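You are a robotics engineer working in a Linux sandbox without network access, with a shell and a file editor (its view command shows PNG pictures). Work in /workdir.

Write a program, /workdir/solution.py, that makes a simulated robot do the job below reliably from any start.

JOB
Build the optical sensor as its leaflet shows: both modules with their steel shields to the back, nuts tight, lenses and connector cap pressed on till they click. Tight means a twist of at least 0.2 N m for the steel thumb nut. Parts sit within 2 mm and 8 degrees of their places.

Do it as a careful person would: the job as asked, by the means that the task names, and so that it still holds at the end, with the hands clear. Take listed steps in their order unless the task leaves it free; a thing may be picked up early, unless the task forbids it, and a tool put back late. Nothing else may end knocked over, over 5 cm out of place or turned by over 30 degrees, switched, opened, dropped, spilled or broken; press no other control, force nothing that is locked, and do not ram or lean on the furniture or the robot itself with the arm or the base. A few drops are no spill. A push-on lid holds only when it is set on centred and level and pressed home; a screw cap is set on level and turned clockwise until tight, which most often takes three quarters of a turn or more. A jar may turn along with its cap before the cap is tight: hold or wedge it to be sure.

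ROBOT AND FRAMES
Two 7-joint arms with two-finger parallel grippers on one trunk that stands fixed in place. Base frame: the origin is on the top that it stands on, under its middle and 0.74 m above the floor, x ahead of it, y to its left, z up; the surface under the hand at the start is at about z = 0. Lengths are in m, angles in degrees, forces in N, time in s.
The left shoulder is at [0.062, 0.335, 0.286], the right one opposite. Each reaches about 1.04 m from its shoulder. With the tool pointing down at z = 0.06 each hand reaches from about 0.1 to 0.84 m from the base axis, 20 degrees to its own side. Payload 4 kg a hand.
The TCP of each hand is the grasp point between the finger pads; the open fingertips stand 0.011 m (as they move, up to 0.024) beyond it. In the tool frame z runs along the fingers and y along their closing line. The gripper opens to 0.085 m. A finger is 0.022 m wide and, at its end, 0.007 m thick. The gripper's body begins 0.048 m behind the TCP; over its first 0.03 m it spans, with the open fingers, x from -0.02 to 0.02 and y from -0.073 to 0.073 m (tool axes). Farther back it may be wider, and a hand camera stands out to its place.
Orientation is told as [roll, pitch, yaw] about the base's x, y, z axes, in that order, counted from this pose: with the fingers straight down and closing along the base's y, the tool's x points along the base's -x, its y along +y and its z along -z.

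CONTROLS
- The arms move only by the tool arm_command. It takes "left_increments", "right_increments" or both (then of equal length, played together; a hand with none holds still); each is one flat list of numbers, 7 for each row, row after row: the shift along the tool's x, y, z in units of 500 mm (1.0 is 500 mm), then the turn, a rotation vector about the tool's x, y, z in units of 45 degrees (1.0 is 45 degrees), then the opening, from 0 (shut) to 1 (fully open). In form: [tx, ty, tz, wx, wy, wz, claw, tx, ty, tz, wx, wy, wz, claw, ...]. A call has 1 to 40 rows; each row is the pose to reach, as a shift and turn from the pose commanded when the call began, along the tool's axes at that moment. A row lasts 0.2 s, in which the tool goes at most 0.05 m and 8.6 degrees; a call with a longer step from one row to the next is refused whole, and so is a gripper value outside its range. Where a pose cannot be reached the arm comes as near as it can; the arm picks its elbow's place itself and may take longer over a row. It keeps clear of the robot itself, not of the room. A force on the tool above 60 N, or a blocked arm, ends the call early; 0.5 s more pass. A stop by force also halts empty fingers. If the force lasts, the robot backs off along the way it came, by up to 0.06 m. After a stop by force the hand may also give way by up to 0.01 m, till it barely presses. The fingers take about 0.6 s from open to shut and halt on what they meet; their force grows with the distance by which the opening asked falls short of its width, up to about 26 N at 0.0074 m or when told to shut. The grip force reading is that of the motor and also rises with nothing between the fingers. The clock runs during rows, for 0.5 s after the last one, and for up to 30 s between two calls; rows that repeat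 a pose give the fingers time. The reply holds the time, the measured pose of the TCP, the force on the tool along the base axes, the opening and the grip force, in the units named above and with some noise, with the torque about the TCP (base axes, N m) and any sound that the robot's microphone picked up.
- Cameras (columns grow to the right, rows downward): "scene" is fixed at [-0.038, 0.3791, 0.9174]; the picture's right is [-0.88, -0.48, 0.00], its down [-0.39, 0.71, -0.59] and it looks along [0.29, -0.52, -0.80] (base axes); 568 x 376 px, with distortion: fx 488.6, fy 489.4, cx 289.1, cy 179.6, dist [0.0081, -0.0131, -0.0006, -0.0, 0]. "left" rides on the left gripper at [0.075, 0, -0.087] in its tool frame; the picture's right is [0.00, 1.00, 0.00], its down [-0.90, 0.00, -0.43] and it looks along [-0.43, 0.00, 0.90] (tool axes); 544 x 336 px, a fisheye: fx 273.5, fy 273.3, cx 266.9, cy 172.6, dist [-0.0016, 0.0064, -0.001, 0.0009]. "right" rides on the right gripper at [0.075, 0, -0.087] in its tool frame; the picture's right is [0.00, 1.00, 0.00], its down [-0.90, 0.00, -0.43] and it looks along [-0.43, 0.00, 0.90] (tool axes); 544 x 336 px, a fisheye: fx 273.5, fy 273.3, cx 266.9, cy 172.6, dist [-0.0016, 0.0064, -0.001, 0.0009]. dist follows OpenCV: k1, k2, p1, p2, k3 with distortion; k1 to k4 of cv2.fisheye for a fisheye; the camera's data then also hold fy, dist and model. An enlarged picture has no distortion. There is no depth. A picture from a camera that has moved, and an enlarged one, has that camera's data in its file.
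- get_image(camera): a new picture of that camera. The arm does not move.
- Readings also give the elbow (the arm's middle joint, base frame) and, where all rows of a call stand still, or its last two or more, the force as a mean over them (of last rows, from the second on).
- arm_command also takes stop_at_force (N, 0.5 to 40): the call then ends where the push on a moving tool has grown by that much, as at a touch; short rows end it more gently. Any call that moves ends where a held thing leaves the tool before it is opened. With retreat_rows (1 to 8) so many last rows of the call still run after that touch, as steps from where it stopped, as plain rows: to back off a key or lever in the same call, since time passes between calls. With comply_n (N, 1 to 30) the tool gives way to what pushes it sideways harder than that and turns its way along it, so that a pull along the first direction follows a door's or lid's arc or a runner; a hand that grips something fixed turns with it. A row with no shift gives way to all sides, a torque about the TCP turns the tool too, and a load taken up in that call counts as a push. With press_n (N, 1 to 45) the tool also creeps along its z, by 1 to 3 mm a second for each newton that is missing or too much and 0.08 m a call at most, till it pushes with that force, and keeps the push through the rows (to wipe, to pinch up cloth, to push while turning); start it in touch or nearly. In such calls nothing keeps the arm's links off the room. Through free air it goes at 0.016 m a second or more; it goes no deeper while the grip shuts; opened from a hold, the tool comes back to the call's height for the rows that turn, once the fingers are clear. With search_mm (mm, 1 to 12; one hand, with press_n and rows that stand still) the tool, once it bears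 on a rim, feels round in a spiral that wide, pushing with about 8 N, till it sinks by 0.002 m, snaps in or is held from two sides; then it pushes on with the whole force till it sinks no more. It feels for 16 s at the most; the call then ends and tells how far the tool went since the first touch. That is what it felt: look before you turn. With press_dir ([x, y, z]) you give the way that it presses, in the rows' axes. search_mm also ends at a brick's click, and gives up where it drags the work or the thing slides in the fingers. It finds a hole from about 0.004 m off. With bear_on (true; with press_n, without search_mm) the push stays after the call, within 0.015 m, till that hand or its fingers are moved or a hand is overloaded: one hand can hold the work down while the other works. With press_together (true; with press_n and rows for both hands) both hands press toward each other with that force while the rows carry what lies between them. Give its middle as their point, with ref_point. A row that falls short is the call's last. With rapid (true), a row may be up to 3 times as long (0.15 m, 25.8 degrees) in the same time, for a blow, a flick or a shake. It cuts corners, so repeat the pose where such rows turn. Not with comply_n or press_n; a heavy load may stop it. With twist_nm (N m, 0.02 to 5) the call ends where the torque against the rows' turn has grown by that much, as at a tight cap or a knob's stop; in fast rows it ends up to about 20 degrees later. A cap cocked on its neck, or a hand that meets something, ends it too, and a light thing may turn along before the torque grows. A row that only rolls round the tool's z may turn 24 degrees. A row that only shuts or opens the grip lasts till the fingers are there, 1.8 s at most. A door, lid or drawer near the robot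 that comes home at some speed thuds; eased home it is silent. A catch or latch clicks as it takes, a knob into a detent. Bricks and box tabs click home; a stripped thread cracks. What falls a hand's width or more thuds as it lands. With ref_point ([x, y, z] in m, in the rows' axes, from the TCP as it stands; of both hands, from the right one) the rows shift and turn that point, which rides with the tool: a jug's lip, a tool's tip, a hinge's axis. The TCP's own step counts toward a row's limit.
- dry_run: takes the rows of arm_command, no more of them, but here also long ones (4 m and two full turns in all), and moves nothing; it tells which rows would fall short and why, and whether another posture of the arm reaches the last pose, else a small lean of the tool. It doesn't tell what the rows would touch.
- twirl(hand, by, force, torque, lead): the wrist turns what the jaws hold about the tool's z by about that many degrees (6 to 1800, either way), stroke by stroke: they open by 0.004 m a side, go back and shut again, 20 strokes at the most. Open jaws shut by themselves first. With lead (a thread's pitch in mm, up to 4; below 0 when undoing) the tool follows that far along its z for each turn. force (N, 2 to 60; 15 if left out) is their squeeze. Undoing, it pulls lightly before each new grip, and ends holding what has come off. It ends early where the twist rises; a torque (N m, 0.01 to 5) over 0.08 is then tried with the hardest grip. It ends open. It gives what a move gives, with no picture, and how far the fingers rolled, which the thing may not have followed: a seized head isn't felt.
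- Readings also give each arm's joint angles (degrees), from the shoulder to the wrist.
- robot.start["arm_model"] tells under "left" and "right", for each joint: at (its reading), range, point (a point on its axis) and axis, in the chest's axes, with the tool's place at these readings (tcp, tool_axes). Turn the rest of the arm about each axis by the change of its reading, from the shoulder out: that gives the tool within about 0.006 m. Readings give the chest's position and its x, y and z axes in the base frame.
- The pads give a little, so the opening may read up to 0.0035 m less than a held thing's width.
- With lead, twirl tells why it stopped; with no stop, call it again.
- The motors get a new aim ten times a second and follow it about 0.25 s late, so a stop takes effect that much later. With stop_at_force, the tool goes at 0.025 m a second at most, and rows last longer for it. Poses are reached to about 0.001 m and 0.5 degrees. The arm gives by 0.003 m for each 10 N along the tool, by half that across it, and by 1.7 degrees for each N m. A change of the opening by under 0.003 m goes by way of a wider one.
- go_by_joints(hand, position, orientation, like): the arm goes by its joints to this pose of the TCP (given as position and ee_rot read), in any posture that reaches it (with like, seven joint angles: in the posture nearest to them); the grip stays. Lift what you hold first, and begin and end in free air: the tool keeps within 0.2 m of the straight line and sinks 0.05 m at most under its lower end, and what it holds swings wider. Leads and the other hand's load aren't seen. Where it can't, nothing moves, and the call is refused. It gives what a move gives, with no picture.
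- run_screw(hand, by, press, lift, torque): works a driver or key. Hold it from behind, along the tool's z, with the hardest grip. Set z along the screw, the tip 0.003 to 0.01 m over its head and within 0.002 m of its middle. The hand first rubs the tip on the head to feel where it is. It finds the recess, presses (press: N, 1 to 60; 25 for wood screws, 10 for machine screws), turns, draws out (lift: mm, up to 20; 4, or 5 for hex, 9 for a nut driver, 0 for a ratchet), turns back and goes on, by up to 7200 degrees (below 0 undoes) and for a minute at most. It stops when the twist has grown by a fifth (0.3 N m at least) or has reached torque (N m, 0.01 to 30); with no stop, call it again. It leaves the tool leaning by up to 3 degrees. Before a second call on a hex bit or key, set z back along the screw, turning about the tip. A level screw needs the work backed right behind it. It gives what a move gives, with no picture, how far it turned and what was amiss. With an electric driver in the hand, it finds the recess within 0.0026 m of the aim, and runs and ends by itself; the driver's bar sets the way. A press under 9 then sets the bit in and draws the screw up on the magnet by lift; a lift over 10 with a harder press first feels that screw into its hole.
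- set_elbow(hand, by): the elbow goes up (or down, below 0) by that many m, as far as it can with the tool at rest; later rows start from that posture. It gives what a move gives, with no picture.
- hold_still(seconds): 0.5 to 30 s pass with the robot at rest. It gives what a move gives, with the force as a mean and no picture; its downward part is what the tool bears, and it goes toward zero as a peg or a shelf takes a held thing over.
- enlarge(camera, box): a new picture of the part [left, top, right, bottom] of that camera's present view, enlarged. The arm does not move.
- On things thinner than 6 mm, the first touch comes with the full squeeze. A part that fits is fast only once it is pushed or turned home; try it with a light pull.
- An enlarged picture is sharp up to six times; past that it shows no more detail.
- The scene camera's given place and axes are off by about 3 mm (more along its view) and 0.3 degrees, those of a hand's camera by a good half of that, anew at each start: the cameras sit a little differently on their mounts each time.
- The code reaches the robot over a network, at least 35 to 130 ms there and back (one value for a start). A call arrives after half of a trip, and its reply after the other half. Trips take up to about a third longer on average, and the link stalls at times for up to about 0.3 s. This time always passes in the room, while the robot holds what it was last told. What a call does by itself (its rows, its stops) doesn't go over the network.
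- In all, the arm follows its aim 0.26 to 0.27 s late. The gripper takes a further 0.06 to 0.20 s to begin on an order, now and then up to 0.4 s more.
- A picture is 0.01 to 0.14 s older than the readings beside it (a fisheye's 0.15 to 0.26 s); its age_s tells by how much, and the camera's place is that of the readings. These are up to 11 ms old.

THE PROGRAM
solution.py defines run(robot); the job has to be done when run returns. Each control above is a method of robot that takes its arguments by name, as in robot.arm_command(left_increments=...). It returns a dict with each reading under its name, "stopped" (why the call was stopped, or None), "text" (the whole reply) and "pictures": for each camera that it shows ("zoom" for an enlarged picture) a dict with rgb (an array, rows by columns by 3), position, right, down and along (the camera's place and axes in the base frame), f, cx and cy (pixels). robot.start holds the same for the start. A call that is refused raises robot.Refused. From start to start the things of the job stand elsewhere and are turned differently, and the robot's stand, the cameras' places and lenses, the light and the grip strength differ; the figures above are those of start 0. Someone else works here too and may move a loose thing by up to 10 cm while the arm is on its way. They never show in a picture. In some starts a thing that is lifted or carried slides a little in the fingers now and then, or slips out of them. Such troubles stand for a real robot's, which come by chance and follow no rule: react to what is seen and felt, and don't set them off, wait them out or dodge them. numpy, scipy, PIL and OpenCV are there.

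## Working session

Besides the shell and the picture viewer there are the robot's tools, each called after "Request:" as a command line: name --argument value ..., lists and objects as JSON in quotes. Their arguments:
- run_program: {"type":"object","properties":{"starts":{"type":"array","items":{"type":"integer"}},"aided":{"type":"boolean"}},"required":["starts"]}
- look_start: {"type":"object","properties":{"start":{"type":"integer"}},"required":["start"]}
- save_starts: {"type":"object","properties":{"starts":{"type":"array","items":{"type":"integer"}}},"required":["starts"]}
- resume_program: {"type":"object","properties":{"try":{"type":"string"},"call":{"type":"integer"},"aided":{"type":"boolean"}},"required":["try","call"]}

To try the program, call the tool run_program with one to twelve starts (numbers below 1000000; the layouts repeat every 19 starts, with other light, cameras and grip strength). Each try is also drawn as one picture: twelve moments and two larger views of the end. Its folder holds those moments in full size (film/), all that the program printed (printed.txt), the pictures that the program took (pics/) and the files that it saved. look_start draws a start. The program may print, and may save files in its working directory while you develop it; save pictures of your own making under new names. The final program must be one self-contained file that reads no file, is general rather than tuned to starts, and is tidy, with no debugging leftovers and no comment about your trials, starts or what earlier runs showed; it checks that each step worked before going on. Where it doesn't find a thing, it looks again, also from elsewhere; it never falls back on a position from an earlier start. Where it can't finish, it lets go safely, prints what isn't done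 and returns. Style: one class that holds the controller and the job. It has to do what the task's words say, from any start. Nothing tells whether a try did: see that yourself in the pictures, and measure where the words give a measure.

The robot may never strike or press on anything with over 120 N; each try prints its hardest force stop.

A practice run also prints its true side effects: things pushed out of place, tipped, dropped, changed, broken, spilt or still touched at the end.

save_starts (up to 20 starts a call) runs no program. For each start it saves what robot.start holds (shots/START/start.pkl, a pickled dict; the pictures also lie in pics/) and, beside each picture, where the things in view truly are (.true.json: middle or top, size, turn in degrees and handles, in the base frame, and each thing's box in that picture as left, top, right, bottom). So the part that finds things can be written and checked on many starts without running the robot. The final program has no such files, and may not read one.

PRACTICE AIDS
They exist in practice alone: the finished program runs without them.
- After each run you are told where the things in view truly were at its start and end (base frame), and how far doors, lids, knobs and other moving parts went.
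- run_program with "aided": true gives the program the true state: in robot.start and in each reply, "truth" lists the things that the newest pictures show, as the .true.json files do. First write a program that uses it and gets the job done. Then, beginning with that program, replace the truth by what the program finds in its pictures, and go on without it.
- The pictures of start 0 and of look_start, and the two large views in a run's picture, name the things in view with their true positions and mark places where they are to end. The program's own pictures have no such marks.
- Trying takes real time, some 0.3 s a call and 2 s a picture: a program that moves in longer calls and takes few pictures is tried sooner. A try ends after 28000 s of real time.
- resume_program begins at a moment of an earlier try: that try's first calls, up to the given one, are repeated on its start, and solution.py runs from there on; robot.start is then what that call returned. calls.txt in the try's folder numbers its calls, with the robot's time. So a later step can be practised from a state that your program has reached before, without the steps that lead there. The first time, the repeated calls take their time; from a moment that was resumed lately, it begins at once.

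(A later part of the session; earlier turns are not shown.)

View /workdir/out/a.png

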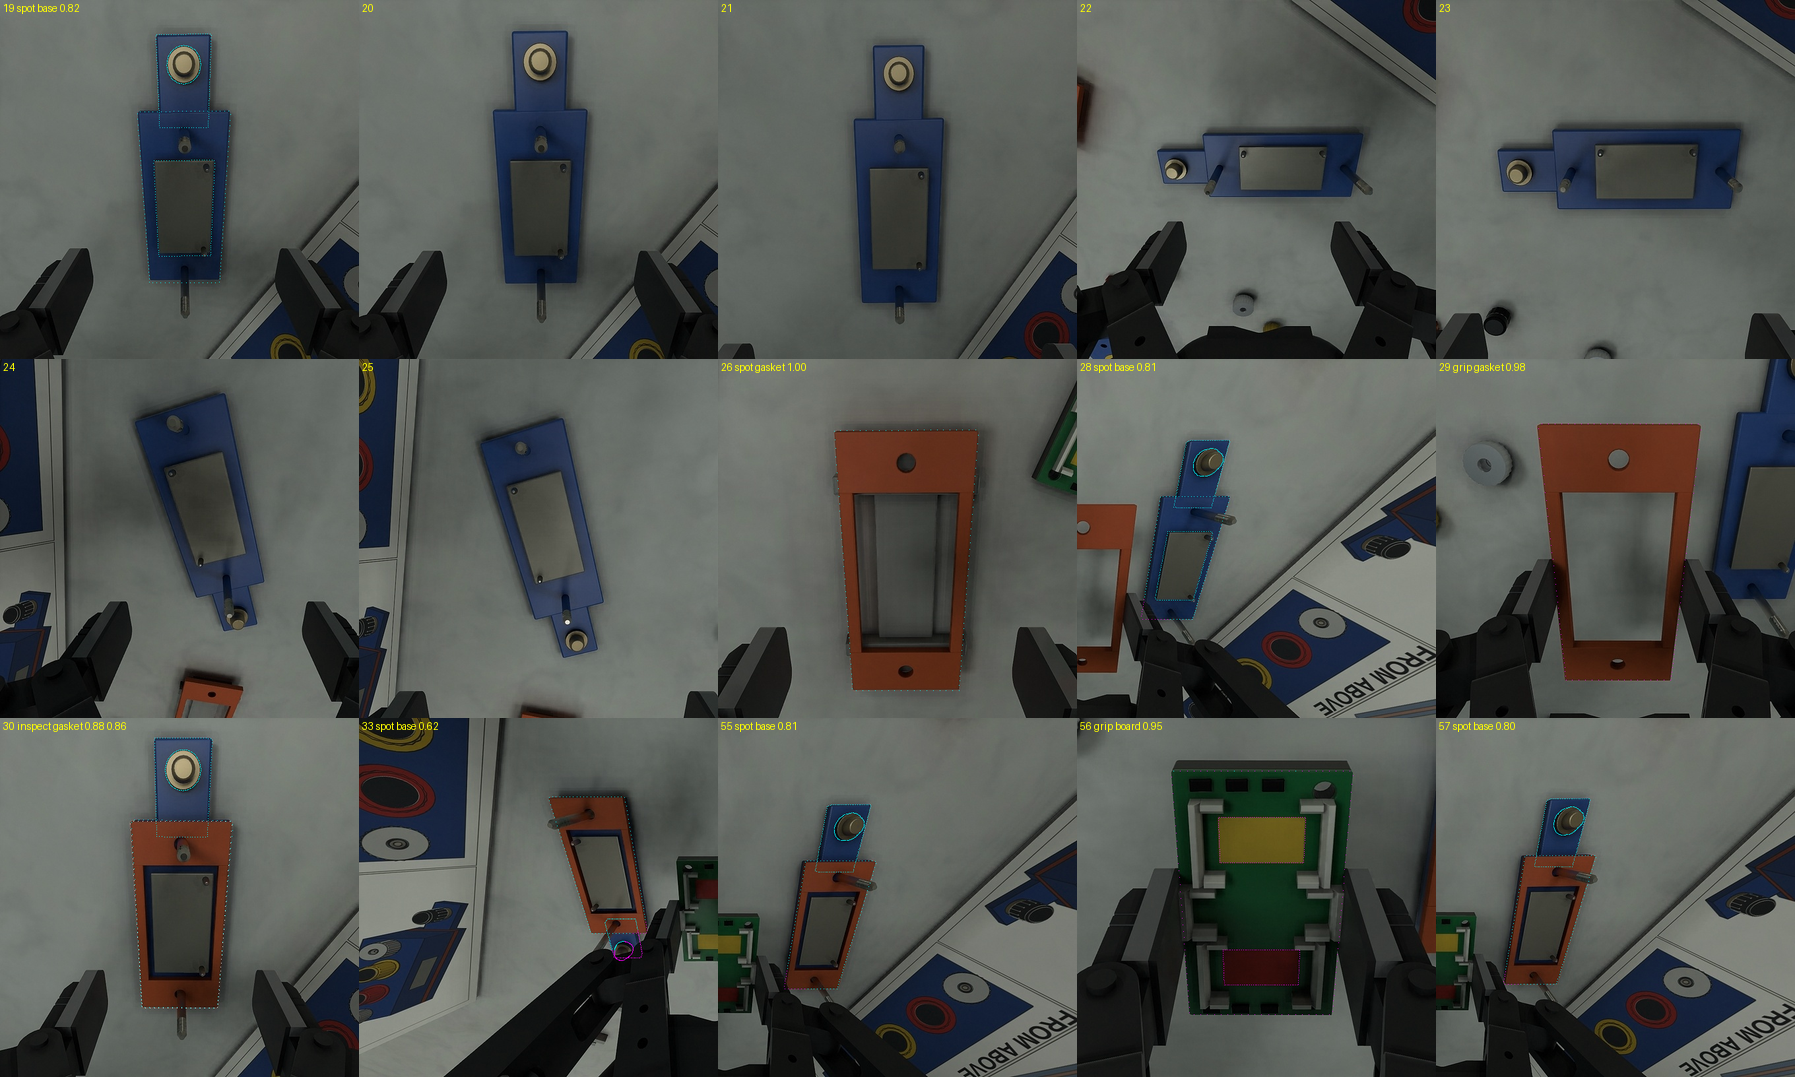

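```bash
cd /workdir; wc -l src/*.py dev/*.py tools/*; cat src/a_head.py
```

```text
   208 src/a_head.py
   144 src/b_parts.py
   115 src/c_arm.py
   614 src/d_job.py
    94 dev/base.py
    24 dev/e1.py
    25 dev/e2.py
    34 dev/e3.py
    63 dev/e4.py
    15 dev/e5.py
    41 dev/fake.py
    11 dev/g1.py
    23 dev/g2.py
    31 dev/g3.py
    20 dev/g4.py
   126 dev/geo.py
    22 dev/lib.py
    68 dev/log.py
    69 dev/m0.py
    19 dev/m1.py
    28 dev/m2.py
    34 dev/m3.py
    13 dev/m4.py
    12 dev/m5.py
     8 dev/m6.py
    20 dev/s1.py
    13 dev/t1.py
    19 dev/t2.py
    16 dev/t3.py
    12 dev/t4.py
    10 dev/t5.py
    60 dev/v1.py
    23 tools/lay.py
     3 tools/mk.sh
    15 tools/mont.py
     5 tools/show.py
    15 tools/vw.py
  2072 total
import itertools
from types import SimpleNamespace

import cv2
import numpy as np
from scipy.sparse.csgraph import dijkstra
from scipy.spatial.transform import Rotation

MM = 0.001


# ---------------------------------------------------------------- geometry

def shift(x=0.0, y=0.0, z=0.0):
    pose = np.eye(4)
    pose[:3, 3] = x, y, z
    return pose


def turn(axis, degrees):
    i, j = {"x": (1, 2), "y": (2, 0), "z": (0, 1)}[axis]
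    cos, sin = np.cos(np.radians(degrees)), np.sin(np.radians(degrees))
    pose = np.eye(4)
    pose[i, i], pose[i, j], pose[j, i], pose[j, j] = cos, -sin, sin, cos
    return pose


def flat(x, y, z, yaw):
    return shift(x, y, z) @ turn("z", yaw)


def twist(step):
    """The pose for a shift (m) and a rotation vector (rad)."""
    pose = shift(*step[:3])
    pose[:3, :3] = Rotation.from_rotvec(step[3:]).as_matrix()
    return pose


def between(a, b):
    """Shift and rotation vector that lead from pose a to pose b, in a's axes."""
    pose = np.linalg.inv(a) @ b
    return np.r_[pose[:3, 3], Rotation.from_matrix(pose[:3, :3]).as_rotvec()]


def apply(pose, points):
    return np.asarray(points) @ pose[:3, :3].T + pose[:3, 3]


def yaw_of(pose):
    return np.degrees(np.arctan2(pose[1, 0], pose[0, 0]))


def box(x0, x1, y0, y1, *heights):
    """Corners of an upright box, given in mm."""
    return np.array(list(itertools.product((x0, x1), (y0, y1), heights))) * MM


def disc(x, y, radius, *heights):
    """Points on the rims of an upright cylinder, given in mm."""
    angles = np.linspace(0, 2 * np.pi, 36, endpoint=False)
    return np.array([(x + radius * np.cos(a), y + radius * np.sin(a), z) for z in heights for a in angles]) * MM


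# ---------------------------------------------------------------- pictures

HUES = {"red": (30, 0.5), "orange": (45, 0.5), "yellow": (76, 0.5), "green": (165, 1.2), "blue": (245, 0.5)}


def colour_maps(rgb):
    """For each colour, how much of it each pixel shows, with the table taken as grey."""
    image = cv2.GaussianBlur(rgb.astype(np.float32), (0, 0), 0.8)
    sample = image[::4, ::4].reshape(-1, 3)
    grey = sample[(np.ptp(sample, axis=1) < 0.3 * sample.max(1)) & (sample.max(1) > 60)]
    table = np.median(grey, 0) if len(grey) > 50 else np.full(3, 140, np.float32)
    red, green, blue = (image / table).transpose(2, 0, 1)
    light = (red + green + blue) / 3 + 0.07
    a, b = (red - green) / light, (red + green - 2 * blue) / light / 3 ** 0.5
    maps = {"light": np.log(light), "black": np.clip(1.0 - light - 0.5 * light * np.hypot(a, b), 0, 1)}
    for name, (hue, gain) in HUES.items():
        cos, sin = np.float32([np.cos(np.radians(hue)), np.sin(np.radians(hue))])
        maps[name] = np.maximum(0, a * cos + b * sin - np.abs(b * cos - a * sin)) * gain
    return maps


def project(view, points):
    """Pixels and depths of points in a picture without distortion."""
    local = (points - view["pose"][:3, 3]) @ view["pose"][:3, :3]
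    depth = np.maximum(local[..., 2], 1e-3)
    return local[..., :2] / depth[..., None] * view["f"] + view["centre"], depth


def on_plane(view, pixels, height):
    """Where the rays through pixels meet a level plane."""
    rays = np.c_[(pixels - view["centre"]) / view["f"], np.ones(len(pixels))] @ view["pose"][:3, :3].T
    origin = view["pose"][:3, 3]
    return origin + rays * ((height - origin[2]) / np.minimum(rays[:, 2:], -1e-3))


def in_sight(view, points):
    """Which points lie in the picture and not behind the robot."""
    pixels = project(view, points)[0]
    inside = np.all((pixels > 4) & (pixels < np.array(view["maps"]["light"].shape[::-1]) - 5), 1)
    rays, balls = points - view["pose"][:3, 3], view["balls"][:, :3] - view["pose"][:3, 3]
    along = np.clip(rays @ balls.T / np.sum(rays ** 2, 1, keepdims=True), 0, 1)
    misses = np.linalg.norm(along[..., None] * rays[:, None] - balls, axis=2) > view["balls"][:, 3]
    return inside & misses.all(1)


def sample(image, pixels):
    """Values at pixels (rows by columns by 2); not a number outside the picture."""
    pixels = np.float32(pixels)
    return cv2.remap(image, pixels[..., 0], pixels[..., 1], cv2.INTER_LINEAR, borderValue=np.nan)


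def outline(view, corners, count=56):
    """Points along the outline of a convex shape, and its outward normals in the picture."""
    pixels = project(view, corners)[0]
    start = cv2.convexHull(np.float32(pixels), returnPoints=False)[:, 0]
    end = np.roll(start, -1)
    sides = pixels[end] - pixels[start]
    lengths = np.hypot(*sides.T) + 1e-9
    ends = np.cumsum(lengths)
    along = (np.arange(count) + 0.5) / count * ends[-1]
    side = np.searchsorted(ends, along)
    back = ((ends[side] - along) / lengths[side])[:, None]
    points = corners[start[side]] * back + corners[end[side]] * (1 - back)
    return points, sides[side, ::-1] * (1, -1) / lengths[side, None]


def find_edges(view, corners, colour, sign, reach):
    """Looks across a shape's outline for the edge of a colour that lies inside (1), outside (-1) or either (0).

    Gives the outline's points, the ways in which they would have to move, how far (m), and the edges' contrast.
    """
    points, normals = outline(view, corners)
    pixels, depth = project(view, points)
    scale = depth / view["f"]
    span = max(reach / scale.mean(), 2.0)
    pace = max(0.5, span / 16)
    steps = np.arange(-span - 2 * pace, span + 2.01 * pace, pace)
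    profile = sample(view["maps"][colour], pixels[:, None] + normals[:, None] * steps[:, None])
    slope = np.nan_to_num(profile[:, :-4] - profile[:, 4:])
    slope, steps = (slope * sign if sign else np.abs(slope)), steps[2:-2]
    peaks = (slope[:, 1:-1] >= slope[:, :-2]) & (slope[:, 1:-1] >= slope[:, 2:])
    best = np.argmax(slope[:, 1:-1] * peaks * np.exp(-0.5 * (steps[1:-1] / span) ** 2), 1) + 1
    rows = np.arange(len(best))
    before, top, after = (slope[rows, best + k] for k in (-1, 0, 1))
    offset = steps[best] + pace * np.clip((before - after) / np.minimum(2 * (before - 2 * top + after), -1e-6), -1, 1)
    lean = np.sum(normals * (pixels - view["centre"]), 1) / view["f"]
    ways = np.c_[normals, -lean] @ view["pose"][:3, :3].T
    return points, ways, offset * scale, top * peaks[rows, best - 1], scale.mean()


LYING = np.array([0.05, 0.05, 1e-5, 1e-5, 1e-5, 1.0])
EDGE_CONTRAST = {"light": 0.03, "black": 0.08}
EDGE_NOISE = 0.4 * MM


def edge_equations(view, marks, pose, reach):
    """Weighted rows that tell how a part's marks would have to move to lie on the picture's edges, and a score."""
    rows, hits, sights = [], [], []
    for corners, colour, sign in marks:
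        points, ways, offset, contrast, pixel = find_edges(view, apply(pose, corners), colour, sign, reach)
        sight = in_sight(view, points)
        seen = sight & (contrast > EDGE_CONTRAST.get(colour, 0.05))
        weight = np.sqrt(seen / (1 + (offset / max(reach / 3, 0.7 * pixel)) ** 2) / 4) / max(EDGE_NOISE, pixel)
        rows.append(np.c_[ways, np.cross(points, ways), offset] * weight[:, None])
        hits.append(seen & (np.abs(offset) < max(0.6 * MM, 1.7 * pixel)))
        sights.append(sight)
    return np.vstack(rows), np.mean(hits) / max(np.mean(sights), view["least"])


def about(rows, pose):
    """The rows' left sides for a shift and turn in a pose's own axes."""
    axes, origin = pose[:3, :3], pose[:3, 3]
    return np.c_[rows[:, :3] @ axes, (rows[:, 3:6] - np.cross(origin, rows[:, :3])) @ axes]


def fit(view, marks, guess, freedom=LYING, reaches=(5, 4, 2.5, 1.5, 1, 1), axes=None):
    """Moves a part from a guessed pose till its marks lie on the picture's edges; gives the pose and a score.

    freedom holds the likely errors of the guess, along and about the given axes (else the upright ones).
    """
    axes = shift(*guess[:3, 3]) if axes is None else axes
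    state = np.zeros(6)
    for reach in reaches:
        pose = axes @ twist(state) @ np.linalg.inv(axes) @ guess
        rows, score = edge_equations(view, marks, pose, reach * MM)
        left = about(rows, axes @ shift(*state[:3]))
        state += np.linalg.solve(left.T @ left + np.diag(freedom ** -2), left.T @ rows[:, 6] - state / freedom ** 2)
    return axes @ twist(state) @ np.linalg.inv(axes) @ guess, score


def fit_mount(views, marks, pose):
    """Fits a part's pose and the error of a camera's mount to that camera's views; gives both and the least score."""
    freedom = np.r_[LYING, [2 * MM] * 3, [0.005] * 3]
    state = np.zeros(12)
    for reach in (6, 5, 4, 3, 2, 1.5, 1, 1):
        left, right, scores = [], [], []
        for view in views:
            camera, part = view["pose"] @ twist(state[6:]), pose @ twist(state[:6])
            rows, score = edge_equations(dict(view, pose=camera), marks, part, reach * MM)
            left.append(np.c_[about(rows, part), -about(rows, camera)])
            right.append(rows[:, 6])
            scores.append(score)
        left, right = np.vstack(left), np.concatenate(right)
        state += np.linalg.solve(left.T @ left + np.diag(freedom ** -2), left.T @ right - state / freedom ** 2)
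    return twist(state[6:]), pose @ twist(state[:6]), min(scores)
```

```bash
cd /workdir; cat src/b_parts.py src/c_arm.py
```

```text
# ---------------------------------------------------------------- the things of the job
# Each frame lies in the middle of its part's underside. On the base, x points to the connector and y to the back.

def part(bounds, colour, marks, seat=(0, 0, 0), entry=0, tips=0, turns=(0, 180), alike=360):
    """bounds: a box round it; marks: outlines that show, as (corners, colour, side of the colour); seat: its place
    on the base; entry: the height at which it may first touch on the way there; tips: the fingertips' height on it;
    turns: how the hand may stand to the base to set it in, best first; alike: the turn after which it looks the same.
    """
    return SimpleNamespace(bounds=bounds, colour=colour, marks=marks, seat=shift(*np.array(seat) * MM),
                           entry=entry * MM, tips=tips * MM, turns=turns, alike=alike)


def module(colour, x):
    marks = [(box(-7.1, 7.1, -12.6, 12.6, 3, 6.7), colour, 1), (box(-5.5, 5.5, 2.25, 11, 6.7, 8.3), colour, -1),
             (disc(0, -4.1, 2.8, 7.6), colour, -1)]
    return part(box(-7.5, 7.5, -13, 13, 0, 9), colour, marks, (x, 0, 20), 25, 3.2, (0, 180, 90, 270))


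def nut(x):
    marks = [(disc(0, 0, 11.9, 15.3), "light", 0), (disc(0, 0, 3.65, 15.3), "light", -1)]
    return part(box(-12.2, 12.2, -12.2, 12.2, 0, 15), "hole", marks, (x, 0, 42.6), 57, 4, range(0, 360, 30), 15)


def lens(colour, x):
    marks = [(disc(0, 0, 11.75, 2.3, 15.6), colour, 1), (disc(0, 0, 9, 17), colour, -1)]
    return part(box(-12, 12, -12, 12, 0, 18), colour, marks, (x, 0, 39.3), 45, 7, alike=15)


PARTS = {
    "base": part(box(-64, 103, -28, 28, 0, 58), "blue",
                 [(box(-63.7, 63.7, -27.7, 27.7, 1.2, 7.2), "blue", 1), (box(55, 102.7, -14.7, 14.7, 1.2, 7.2), "blue", 1),
                  (np.r_[disc(88, 0, 9.1, 8, 12), disc(88, 0, 5.7, 20)], "blue", -1),
                  (box(-35, 35, -19, 19, 8, 12), "blue", -1)], tips=1),
    "gasket": part(box(-64, 64, -28, 28, 0, 5), "orange", [(box(-64, 64, -27.9, 27.9, 1.5, 5), "orange", 1)],
                   (0, 0, 8), 57, 0.7, alike=180),
    "board": part(box(-36, 36, -20, 20, 0, 12), "green",
                  [(box(-36, 36, -20, 20, 8), "green", 1), (box(-25, -13, -10, 10, 8.3), "red", 1),
                   (box(13, 25, -10, 10, 8.3), "yellow", 1)], (0, 0, 12), 22, 2),
    "red module": module("red", -19),
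    "yellow module": module("yellow", 19),
    "baffle": part(box(-4, 4, -16.5, 16.5, 0, 17), "black", [(box(-3.7, 3.7, -16.3, 16.3, 0, 15.5), "black", 1)],
                   (0, 0, 20), 29, 11, (90, 270, 0, 180), 180),
    "hood": part(box(-64, 64, -28, 28, 0, 30), "blue",
                 [(box(-64, 64, -28, 28, 1, 30), "blue", 1), (disc(-19, 0, 15, 30.2), "red", 1),
                  (disc(19, 0, 15, 30.2), "yellow", 1)], (0, 0, 13), 57, 12),
    "first nut": nut(-52),
    "second nut": nut(52),
    "red lens": lens("red", -19),
    "yellow lens": lens("yellow", 19),
    "cap": part(box(-10, 10, -10, 10, 0, 17), "black", [(disc(0, 0, 9.55, 0, 14.3), "black", 1)],
                (88, 0, 11.1), 21, 7, alike=15),
}
REST = box(-56, 56, -31, 31, 0, 10)

# The leaflet's frame lies under the middle of its lower edge; it is known by its figure "from above".
FACE = turn("x", 61.5)
LEAFLET = part(box(-212, 212, -40, 306, -150, 4), "blue",
               [(apply(FACE, corners), colour, 1) for corners, colour in (
                   (box(8, 148, 19, 82, 0), "blue"), (box(140, 190, 34, 67, 0), "blue"),
                   (disc(57, 50, 16, 0), "red"), (disc(99, 50, 16, 0), "yellow"))])


def turned_like(part, pose, other):
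    """A part's pose, with such turns as don't show chosen nearest to another pose."""
    yaw = yaw_of(np.linalg.inv(pose) @ other)
    return pose @ turn("z", yaw if part.alike < 90 else round(yaw / part.alike) * part.alike)


def apart(part, pose, other):
    """How far a part's corners lie apart in two poses, at most."""
    corners = apply(turned_like(part, pose, other), part.bounds)
    return np.linalg.norm(corners - apply(other, part.bounds), axis=1).max()


def stack_marks(names):
    """The marks that show once these parts are built together, in the base's frame."""
    marks = []
    for name in names:
        part = PARTS[name]
        cover = apply(part.seat, part.bounds)[:, :2]
        marks = [mark for mark in marks
                 if np.any(mark[0][:, :2] < cover.min(0) - MM) or np.any(mark[0][:, :2] > cover.max(0) + MM)]
        marks += [(apply(part.seat, corners), colour, sign) for corners, colour, sign in part.marks]
    return marks


# ---------------------------------------------------------------- finding things

PATCH_LEVELS = {"black": (0.4, 0.55), "hole": (0.06,)}


def holes(view):
    """How much darker each pixel is than the darkest spot of a nut's face round it."""
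    radius = int(0.0075 * view["f"] * -view["pose"][2, 2] / view["pose"][2, 3]) + 1
    ring = cv2.circle(np.zeros((2 * radius + 1,) * 2, np.uint8), (radius, radius), radius, 1)
    return cv2.erode(view["maps"]["light"], ring) - view["maps"]["light"]


def footprint(view, pixels, height):
    """Middle, sides (the longer first) and heading of the least rectangle round pixels, cast on a level plane."""
    middle, sides, heading = cv2.minAreaRect(np.float32(on_plane(view, pixels, height)[:, :2] / MM))
    return np.array(middle) * MM, np.sort(sides)[::-1] * MM, heading + 90 * (sides[0] < sides[1])


def patches(view, colour):
    """The outlines of a picture's patches of a colour, in pixels."""
    amount = holes(view) if colour == "hole" else view["maps"][colour]
    for least in PATCH_LEVELS.get(colour, (0.1, 0.22)):
        mask = cv2.morphologyEx(np.uint8(amount > least), cv2.MORPH_CLOSE, np.ones((5, 5), np.uint8))
        for contour in cv2.findContours(mask, cv2.RETR_LIST, cv2.CHAIN_APPROX_NONE)[0]:
            if len(contour) > 5:
                yield contour[:, 0]


def guesses(view, part, level, possible=lambda point: True):
    """Poses on a level in which a part would show as one of the picture's patches of its colour."""
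    body = np.vstack([corners for corners, colour, sign in part.marks if colour == part.colour and sign > 0]
                     or [part.marks[-1][0]])
    height = level + body[:, 2].mean()
    found = []
    for pixels in patches(view, part.colour):
        middle, sides, heading = footprint(view, pixels, height)
        if not 0.4 < sides[0] / np.ptp(body[:, :2], axis=0).max() < 2 or not possible(np.r_[middle, height]):
            continue
        for yaw in heading + np.arange(0, part.alike, 45 if part.alike == 180 else 90):
            pose = flat(*middle, level, yaw)
            for _ in range(2):
                own_middle, own_sides, _ = footprint(view, project(view, apply(pose, body))[0], height)
                pose = shift(*middle - own_middle) @ pose
            if np.all(np.abs(sides - own_sides) < 0.25 * own_sides + 4 * MM) and not any(
                    apart(part, pose, other) < 3 * MM for other in found):
                found.append(pose)
    return found


def wall_foot(view):
    """The y of the dark line along which the table meets the wall on the right."""
    ys = np.arange(-0.36, -0.86, -0.002)
    grid = np.array([[(x, y, 0) for y in ys] for x in np.linspace(0.25, 0.55, 30)])
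    light = np.percentile(np.nan_to_num(sample(view["maps"]["light"], project(view, grid)[0])), 75, axis=0)
    dip = np.minimum(light[:-16], light[16:]) - light[8:-8]
    return ys[8 + np.argmax(dip)] if dip.max() > 0.15 else ys[-1]


# ---------------------------------------------------------------- arms

SIDE = {"left": 1, "right": -1}
JOINT_SIGNS = {"left": np.array([-1, 1, 1, 1, 1, 1, 1]), "right": np.array([1, 1, -1, 1, -1, 1, -1])}
UPPER_ARM, FOREARM, HAND_LENGTH = 0.4208, 0.3143, 0.3095
FULL_OPENING = 0.085
DOWN = turn("y", 180)
CAMERA = shift(0.075, 0, -0.087) @ turn("y", -25.5) @ turn("z", 90)
PALM = np.array([(0, 0, -70, 40), (0, 0, -110, 45), (0, 0, -160, 47), (0, 0, -220, 47), (0, 0, -280, 47),
                 (-48, 0, -105, 26), (60, 25, -165, 25), (60, -25, -165, 25), (80, 0, -95, 26)]) * MM


def shoulder(hand):
    return shift(0.06, 0.33 * SIDE[hand], 0.286)


def arm_frames(hand, angles):
    """Poses of the shoulder, the elbow, the wrist and the tool."""
    a = angles
    elbow = shoulder(hand) @ turn("z", a[0]) @ turn("y", a[1]) @ turn("z", a[2]) @ shift(z=UPPER_ARM)
    wrist = elbow @ turn("y", a[3]) @ turn("z", a[4]) @ shift(z=FOREARM)
    tool = wrist @ turn("y", a[5]) @ turn("z", a[6] + 180) @ shift(z=HAND_LENGTH)
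    return shoulder(hand), elbow, wrist, tool


def arm_angles(hand, tool):
    """Joint angles that reach a pose with the elbow straight up; None if it is out of reach."""
    x, y, z = (tool @ shift(z=-HAND_LENGTH))[:3, 3] - shoulder(hand)[:3, 3]
    reach = np.linalg.norm([x, y, z])
    if not 0.255 < reach < 0.72:
        return None
    heading = np.degrees(np.arctan2(y, x))
    bend = np.degrees(np.arccos((reach ** 2 - UPPER_ARM ** 2 - FOREARM ** 2) / (2 * UPPER_ARM * FOREARM)))
    lean = np.degrees(np.arccos(z / reach)
                      - np.arccos((UPPER_ARM ** 2 + reach ** 2 - FOREARM ** 2) / (2 * UPPER_ARM * reach)))
    rest = turn("y", -lean - bend) @ turn("z", -heading) @ tool @ turn("z", 180)
    angles = np.degrees([np.arctan2(rest[1, 2], rest[0, 2]), np.arccos(np.clip(rest[2, 2], -1, 1)),
                         np.arctan2(rest[2, 1], -rest[2, 0])])
    if abs(heading) > 165 or abs(angles[0]) > 80 or not 8 < angles[1] < 114.5 or abs(angles[2]) > 168:
        return None
    return np.r_[heading, lean, 0, bend, angles]


def parked(hand, heading=10, lean=8):
    """A posture high over the table, from which the hand's camera overlooks it."""
    return np.array([-heading * SIDE[hand], lean, 0, 55 - lean, 0, 114, 0], float)


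def fingertip(opening):
    """How far the fingertips stand beyond the TCP."""
    return np.sqrt(0.0575 ** 2 - (min(opening, FULL_OPENING) / 2 - 0.0055) ** 2) - 0.0332


def hand_balls(opening):
    """Balls (x, y, z, radius) that cover the hand, in the tool frame."""
    half, tip = opening / 2 / MM, fingertip(opening) / MM
    finger = np.array([(6, half + 4.5, tip - 5, 6), (-6, half + 4.5, tip - 5, 6), (0, half + 8, tip - 18, 11),
                       (0, half + 11, tip - 35, 13), (0, half + 19, tip - 55, 16), (0, 50, -60, 18)]) * MM
    return np.r_[finger, finger * (1, -1, 1, 1), PALM]


def moved(pose, balls):
    return np.c_[apply(pose, balls[:, :3]), balls[:, 3]]


def arm_balls(hand, angles, carried):
    """Balls that cover an arm from its upper arm on, with those that it carries."""
    start, elbow, wrist, tool = arm_frames(hand, angles)
    centres = np.r_[np.linspace(start[:3, 3], elbow[:3, 3], 7)[3:-1], np.linspace(elbow[:3, 3], wrist[:3, 3], 6)]
    return np.r_[np.c_[centres, np.full(len(centres), 0.055)], moved(tool, carried)]


def solid(pose, corners, radius=0.0):
    """A box round the corners, grown by a radius."""
    return np.linalg.inv(pose), corners.min(0), corners.max(0), radius


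def gaps(balls, solids):
    """For each ball, its distance from the nearest solid."""
    nearest = np.full(len(balls), np.inf)
    for inverse, low, high, radius in solids:
        local = apply(inverse, balls[:, :3])
        nearest = np.minimum(nearest, np.linalg.norm(local - np.clip(local, low, high), axis=1) - radius)
    return nearest - balls[:, 3]


STAND = [solid(shift(), box(0, 0, 0, 0, -50, 10), 0.058), solid(shift(), box(-40, 55, -10, 10, 40, 110), 0.022),
         solid(shift(0, 0, 0.05) @ turn("y", -20), box(0, 0, 0, 0, 0, 1000), 0.03),
         *(solid(shoulder(hand), box(0, 0, 0, 0, -286, 40), 0.055) for hand in SIDE)]


def parked_solids(hand):
    _, elbow, wrist, tool = arm_frames(hand, parked(hand))
    return [solid(elbow, box(0, 0, 0, 0, -420, 0), 0.065), solid(wrist, box(0, 0, 0, 0, -315, 0), 0.065),
            solid(tool, box(0, 60, 0, 0, -310, -25), 0.06)]


def part_balls(part):
    """Balls that cover a part, in its own frame."""
    low, high = part.bounds.min(0), part.bounds.max(0)
    radius = max(0.6 * high[2], 0.009)
    lines = [np.linspace(a + min(0.7 * radius, (b - a) / 2), b - min(0.7 * radius, (b - a) / 2),
                         int(np.ceil((b - a) / radius / 1.5))) for a, b in zip(low[:2], high[:2])]
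    return np.array([(x, y, radius, radius) for x in lines[0] for y in lines[1]])


def grasp(part, yaw, tilt=0):
    """The tool's pose in a part's frame, and the part's width between the fingers."""
    width = np.ptp(part.bounds, axis=0)[0 if yaw % 180 == 90 and part.alike > 90 else 1]
    corner = 0.011 * np.sin(np.radians(abs(tilt)))
    tips = max(part.tips, corner + MM) if tilt else part.tips
    return (shift(0.4 * part.bounds[:, 0].mean(), 0, tips) @ turn("z", yaw) @ DOWN @ turn("y", tilt)
            @ shift(z=-fingertip(width))), width
```

```bash
cd /workdir; sed -n 1,330p src/d_job.py
```

```text
# ---------------------------------------------------------------- the job

CARRY = 0.07  # what the hand moves over the table keeps this high
CLEARANCE = 0.003
GOOD_FIT = 0.62
TRIES = 6
TILTS = (15, -15, 28, -28, 40, -40)
OVERLOOKS = ((10, 8), (28, -8), (18, 22))
WIDE_LOOKS = ((0.5, 0.05, 0.3), (0.25, 0.28, 0.33))
CLOSE_LOOKS = tuple((x, y, 0.19) for x in (0.11, 0.39) for y in (0.42, 0.13, -0.15)) + ((0.15, -0.36, 0.17),)
LARGE_PARTS = ("base", "hood", "gasket", "board")
SLIDING = np.array([0.003, 0.0003, 0.0015, 0.002, 0.05, 0.01])
NUT_TORQUE = 0.3


def hover(pose):
    return shift(z=CARRY - pose[2, 3]) @ pose


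class SensorBuilder:
    """Builds the sensor with one hand at a time, while the other is parked high up.

    A step that goes wrong raises RuntimeError; the part is then looked for and the step tried again.
    """

    def __init__(self, robot):
        self.robot = robot
        self.reading = robot.start
        self.heard = ""
        self.hand = "left"
        self.aim = self.tool()
        self.opening = FULL_OPENING
        self.mounts = {}
        self.room = list(STAND)
        self.leaflet = []
        self.rest = []
        self.places = {}
        self.built = ["base"]
        self.held = None
        self.grip = None

    # ------------------------------------------------------------ readings and moves

    def call(self, control, **arguments):
        reply = getattr(self.robot, control)(**arguments)
        if "left_position" in reply:
            self.reading = reply
        self.heard += f" {reply.get('heard') or ''}"
        return reply

    def tool(self):
        pose = shift(*self.reading[self.hand + "_position"])
        pose[:3, :3] = Rotation.from_euler("xyz", self.reading[self.hand + "_ee_rot"], degrees=True).as_matrix()
        return pose @ DOWN

    def angles(self, hand):
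        return np.array(self.reading[hand + "_joint angles"]) * JOINT_SIGNS[hand]

    def width(self):
        return self.reading[self.hand + "_gripper_width"]

    def move(self, pose, pace=0.02, **stops):
        """Goes straight to a pose, by pace (m) a row; tells whether something stopped it."""
        step = between(self.aim, pose)
        count = int(np.clip(np.ceil(max(np.linalg.norm(step[:3]) / pace, np.linalg.norm(step[3:]) / pace / 5)), 1, 40))
        scaled = np.r_[step[:3] / 0.5, np.degrees(step[3:]) / 45]
        rows = [np.r_[scaled * (k + 1) / count, self.opening / FULL_OPENING] for k in range(count)]
        stopped = self.call("arm_command", **{self.hand + "_increments": np.ravel(rows).tolist()}, **stops)["stopped"]
        if stopped:
            done = between(self.aim, self.tool())[:3] @ step[:3] / max(step[:3] @ step[:3], 1e-9)
            pose = self.aim @ twist(step * np.clip(done, 0, 1))
        self.aim = pose
        self.check_hold()
        return bool(stopped)

    def set_opening(self, opening):
        self.opening = min(opening, FULL_OPENING)
        self.move(self.aim)

    def check_hold(self):
        if self.held and self.width() < 0.003:
            name, self.held = self.held, None
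            del self.places[name]
            raise RuntimeError(f"the {name} has left the fingers")

    def swing(self, angles):
        """Goes to a posture by the joints."""
        pose = arm_frames(self.hand, angles)[3]
        reply = self.call("go_by_joints", hand=self.hand, position=pose[:3, 3].tolist(),
                          orientation=Rotation.from_matrix((pose @ DOWN)[:3, :3]).as_euler("xyz", True).tolist(),
                          like=(angles * JOINT_SIGNS[self.hand]).tolist())
        self.aim = self.tool() if reply["stopped"] else pose
        self.check_hold()
        if reply["stopped"]:
            raise RuntimeError(f"the arm was stopped: {reply['stopped']}")

    def travel(self, angles):
        """Goes to a posture by a way that is clear of all that is known."""
        for stop in self.route(self.angles(self.hand), angles):
            self.swing(stop)

    def park(self):
        self.travel(parked(self.hand))
        self.set_opening(0)

    def use(self, hand):
        if hand != self.hand:
            self.park()
            self.hand = hand
            self.aim = arm_frames(hand, parked(hand))[3]

    # ------------------------------------------------------------ clear ways

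    def obstacles(self, hand, *left_out):
        other = "left" if hand == "right" else "right"
        things = [solid(pose, PARTS[name].bounds) for name, pose in self.places.items() if name not in left_out]
        return self.room + self.leaflet + self.rest + parked_solids(other) + things

    def carried(self):
        if not self.held:
            return hand_balls(self.opening)
        return np.r_[hand_balls(self.width()), moved(self.grip, part_balls(PARTS[self.held]))]

    def route(self, start, goal):
        """The postures by which the arm gets from one posture to another soonest, clear of all that is known."""
        hand, carried, solids = self.hand, self.carried(), self.obstacles(self.hand, self.held)

        def gap(postures):
            return gaps(np.vstack([arm_balls(hand, angles, carried) for angles in postures]), solids).min()

        def clear(a, b):
            postures = np.linspace(a, b, 3 + int(np.abs(b - a)[:6].max() / 1.5 + abs(b[6] - a[6]) / 10))
            track = np.array([arm_frames(hand, angles)[3][:3, 3] for angles in postures])
            stray = np.linalg.norm(track - np.linspace(track[0], track[-1], len(track)), axis=1).max()
            return (stray < 0.15 and track[:, 2].min() > min(track[[0, -1], 2]) - 0.005
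                    and gap(postures) > min(2 * CLEARANCE, gap([a, b]) - MM))

        if clear(start, goal):
            return [goal]
        stops = [arm_angles(hand, shift(z=rise) @ arm_frames(hand, end)[3])
                 for end in (start, goal) for rise in (0.03, 0.1, 0.2)]
        for heading, reach, height in itertools.product(np.linspace(start[0], goal[0], 5), (0.3, 0.41, 0.52, 0.62),
                                                        (0.125, 0.2, 0.34)):
            angles = arm_angles(hand, shoulder(hand) @ turn("z", heading) @ shift(reach, 0, height - 0.286)
                                @ turn("z", 180) @ DOWN)
            if angles is not None:
                stops += [np.r_[angles[:6], roll] for roll in np.linspace(start[6], goal[6], 3)]
        stops = np.array([start, goal] + [a for a in stops if a is not None and gap([a]) > 3 * CLEARANCE])
        steps = np.abs(stops[:, None] - stops)
        cost = 25 + steps.max(2) + 0.3 * steps[..., :6].sum(2)
        checked = set()
        for _ in range(1500):
            before = dijkstra(cost, indices=0, return_predecessors=True)[1]
            way = [1]
            while before[way[0]] >= 0:
                way.insert(0, before[way[0]])
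            if len(way) == 1:
                break
            for a, b in zip(way, way[1:]):
                if (a, b) not in checked and not clear(stops[a], stops[b]):
                    cost[a, b] = cost[b, a] = 0
                    break
                checked.add((a, b))
            else:
                return stops[way[1:]]
        raise RuntimeError("the arm has no clear way")

    def approach(self, hand, pose, hold, opening, solids):
        """The posture from which a hand can go straight down to its hold on a part in a pose, or None."""
        postures = [arm_angles(hand, at @ hold) for at in (pose, hover(pose))]
        if postures[0] is None or postures[1] is None or abs(postures[0][6] - postures[1][6]) > 90:
            return None
        balls = np.vstack([arm_balls(hand, angles, hand_balls(opening)) for angles in postures])
        return postures[1] if gaps(balls, solids).min() > CLEARANCE else None

    # ------------------------------------------------------------ looking

    def look(self, points, hand=None):
        """An enlarged picture of the region round some points."""
        hand = hand or self.hand
        lens = self.robot.start["pictures"][hand]
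        tool = self.tool() if hand == self.hand else arm_frames(hand, self.angles(hand))[3]
        local = apply(np.linalg.inv(tool @ CAMERA), points)
        aside = np.linalg.norm(local[:, :2], axis=1, keepdims=True) + 1e-9
        pixels = local[:, :2] / aside * np.arctan2(aside, local[:, 2:]) * lens["f"] + (lens["cx"], lens["cy"])
        size = np.array(lens["rgb"].shape[1::-1])
        middle = np.clip((pixels.min(0) + pixels.max(0)) / 2, 45, size - 45)
        half = np.maximum(np.ptp(pixels, axis=0) / 2, 45)
        corners = np.clip([middle - half, middle + half], 0, size)
        picture = self.call("enlarge", camera=hand, box=corners.astype(int).ravel().tolist())["pictures"]["zoom"]
        pose = shift(*picture["position"])
        pose[:3, :3] = Rotation.from_matrix(np.c_[picture["right"], picture["down"], picture["along"]]).as_matrix()
        own = self.carried() if hand == self.hand else hand_balls(0)
        return {"pose": pose @ self.mounts.get(hand, shift()), "f": picture["f"], "least": 0.6,
                "centre": np.array([picture["cx"], picture["cy"]]), "maps": colour_maps(picture["rgb"]),
                "balls": moved(tool, np.delete(own, np.argmax(own[:, 0] * (own[:, 2] < -0.09)), 0))}

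    def look_at(self, pose, corners, margin=0.012):
        self.call("hold_still", seconds=0.5)
        low, high = (corners.min(0) - margin) / MM, (corners.max(0) + margin) / MM
        return self.look(apply(pose, box(low[0], high[0], low[1], high[1], *corners[[0, -1], 2] / MM)))

    def overlook(self, regions, ahead):
        """Pictures of regions (x, y to the camera's own side, radius) of the table, from both hands."""
        return [self.look(disc(0, 0, radius / MM, 0) + (x + ahead, y * SIDE[hand], 0), hand)
                for hand in SIDE for x, y, radius in regions]

    def sightings(self, view, name, known):
        """Where a picture shows a part, clear of the things known, each time as (score, name, pose)."""
        solids = self.leaflet + [solid(pose, PARTS[other].bounds) for other, pose in known.items()]

        def possible(point):
            ray = np.linspace(point, view["pose"][:3, 3], 100)
            return (-0.1 < point[0] < 0.68 and abs(point[1]) < 0.72 and in_sight(view, ray[:1])[0]
                    and gaps(np.c_[ray, np.full(100, 0.003)], solids).min() > 0)

        if name == "base":
            top = PARTS[next(top for top in ("hood", "gasket", "base") if top in self.built)]
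            starts = [(0, pose @ turn("z", yaw) @ np.linalg.inv(top.seat))
                      for pose in guesses(view, top, top.seat[2, 3], possible) for yaw in range(0, 360, top.alike)]
        else:
            levels = ((0, REST[-1, 2]), (0.1, 0)) if name == "gasket" else ((0, 0),)
            starts = [(doubt, pose) for doubt, level in levels for pose in guesses(view, PARTS[name], level, possible)]
        marks = stack_marks(self.built) if name == "base" else PARTS[name].marks
        fits = [(doubt, *fit(view, marks, pose)) for doubt, pose in starts]
        return [(score - doubt, name, pose) for doubt, pose, score in fits if score > GOOD_FIT]

    def recognise(self, views, names, known):
        """Adds to the things known those parts that the pictures show best."""
        seen = [sighting for view in views for name in names if name not in known
                for sighting in self.sightings(view, name, known)]
        for _, name, pose in sorted(seen, key=lambda sighting: -sighting[0]):
            solids = [solid(place, PARTS[other].bounds) for other, place in known.items()]
            if name not in known and gaps(np.array([[*pose[:3, 3], 0.005]]), solids)[0] > 0:
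                known[name] = pose

    def find_room(self, views):
        """Finds the leaflet, behind which the hands have no business, and the wall on the right."""
        fits = [fit(view, LEAFLET.marks, pose) for view in views for pose in guesses(view, LEAFLET, 0)]
        pose, score = max(fits, key=lambda found: found[1], default=(None, 0))
        if score > GOOD_FIT:
            wall = wall_foot(self.look(disc(350, -600, 280, 0), "right"))
            self.leaflet = [solid(pose @ FACE, LEAFLET.bounds, 0.012)]
            self.room += [solid(pose, box(-2000, 2000, 190, 500, 0, 2000)),
                          solid(shift(y=wall), box(-2000, 2000, -500, 0, 0, 2000), 0.02)]

    def survey(self, wanted):
        """Looks over the table with both hands, from one posture after another, till the wanted parts are found."""
        loose = ["base"] + [name for name in PARTS if name not in self.built]
        known = {}
        self.park()
        for count, posture in enumerate(OVERLOOKS):
            if count:
                self.stand(*posture)
            self.call("hold_still", seconds=0.5)
            wide, close = (self.overlook(regions, 0.06 * count) for regions in (WIDE_LOOKS, CLOSE_LOOKS))
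            if not self.leaflet:
                self.find_room(wide + close)
            self.recognise(wide + close, [name for name in loose if name in LARGE_PARTS], known)
            self.recognise(close, [name for name in loose if name not in LARGE_PARTS], known)
            if self.leaflet and all(name in known for name in wanted):
                break
        if count:
            self.stand(*OVERLOOKS[0])
        for name, pose in known.items():
            self.note(name, pose)
        missing = [name for name in wanted if name not in known] + ["leaflet"] * (not self.leaflet)
        if missing:
            raise RuntimeError("not found: " + ", ".join(missing))

    def stand(self, heading, lean):
        """Brings both arms to a posture high over the table."""
        for self.hand in SIDE:
            self.swing(parked(self.hand, heading, lean))
            self.set_opening(0)

    def note(self, name, pose):
        self.places[name] = pose
        if name == "gasket" and abs(pose[2, 3] - REST[-1, 2]) < MM:
            self.rest = [solid(shift(z=-pose[2, 3]) @ pose, REST)]

    def spot(self, name, margin=0.02):
        """Measures a part anew from close by; gives how far it lies from where it was thought to be."""
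        part, before = PARTS[name], self.places[name]
        view = self.look_at(before, part.bounds, margin)
        marks = stack_marks(self.built) if name == "base" else part.marks
        pose, score = fit(view, marks, before)
        if score < 0.8:
            others = {other: place for other, place in self.places.items() if other != name}
            score, _, pose = max([(score, name, pose)] + self.sightings(view, name, others), key=lambda s: s[0])
        if score < GOOD_FIT:
            del self.places[name]
            raise RuntimeError(f"the {name} isn't where it was")
        self.note(name, turned_like(part, pose, before))
        return apart(part, pose, before)

    def calibrate(self):
        """Finds how the hand's camera really sits, from pictures of the base taken from several sides and heights."""
        self.set_opening(FULL_OPENING)
        base, solids, marks = self.places["base"], self.obstacles(self.hand), stack_marks(self.built)
        stands = []
        for yaw in range(0, 360, 15):
            pose = base @ flat(0.015, 0, 0.09, yaw) @ DOWN @ shift(-0.015)
            angles = arm_angles(self.hand, pose)
            if angles is not None and gaps(arm_balls(self.hand, angles, self.carried()), solids).min() > 3 * CLEARANCE:
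                stands.append(angles)
        if not stands:
            raise RuntimeError("the hand can't get over the base")
        views = []
        for roll in (-105, 0, 105):
            self.travel(min(stands, key=lambda angles: abs(angles[6] - roll)))
            if not views:
                self.spot("base")
                base = self.places["base"]
            for rise in (0, 0.1):
                if rise:
                    self.move(shift(z=rise) @ self.aim, 0.04)
                views.append(self.look_at(base, PARTS["base"].bounds))
        mount, self.places["base"], score = fit_mount(views, marks, base)
        if score < GOOD_FIT:
            raise RuntimeError("the pictures of the base don't agree")
        self.mounts[self.hand] = mount

    # ------------------------------------------------------------ planning

    def seat(self, name):
        return self.places["base"] @ PARTS[name].seat
```

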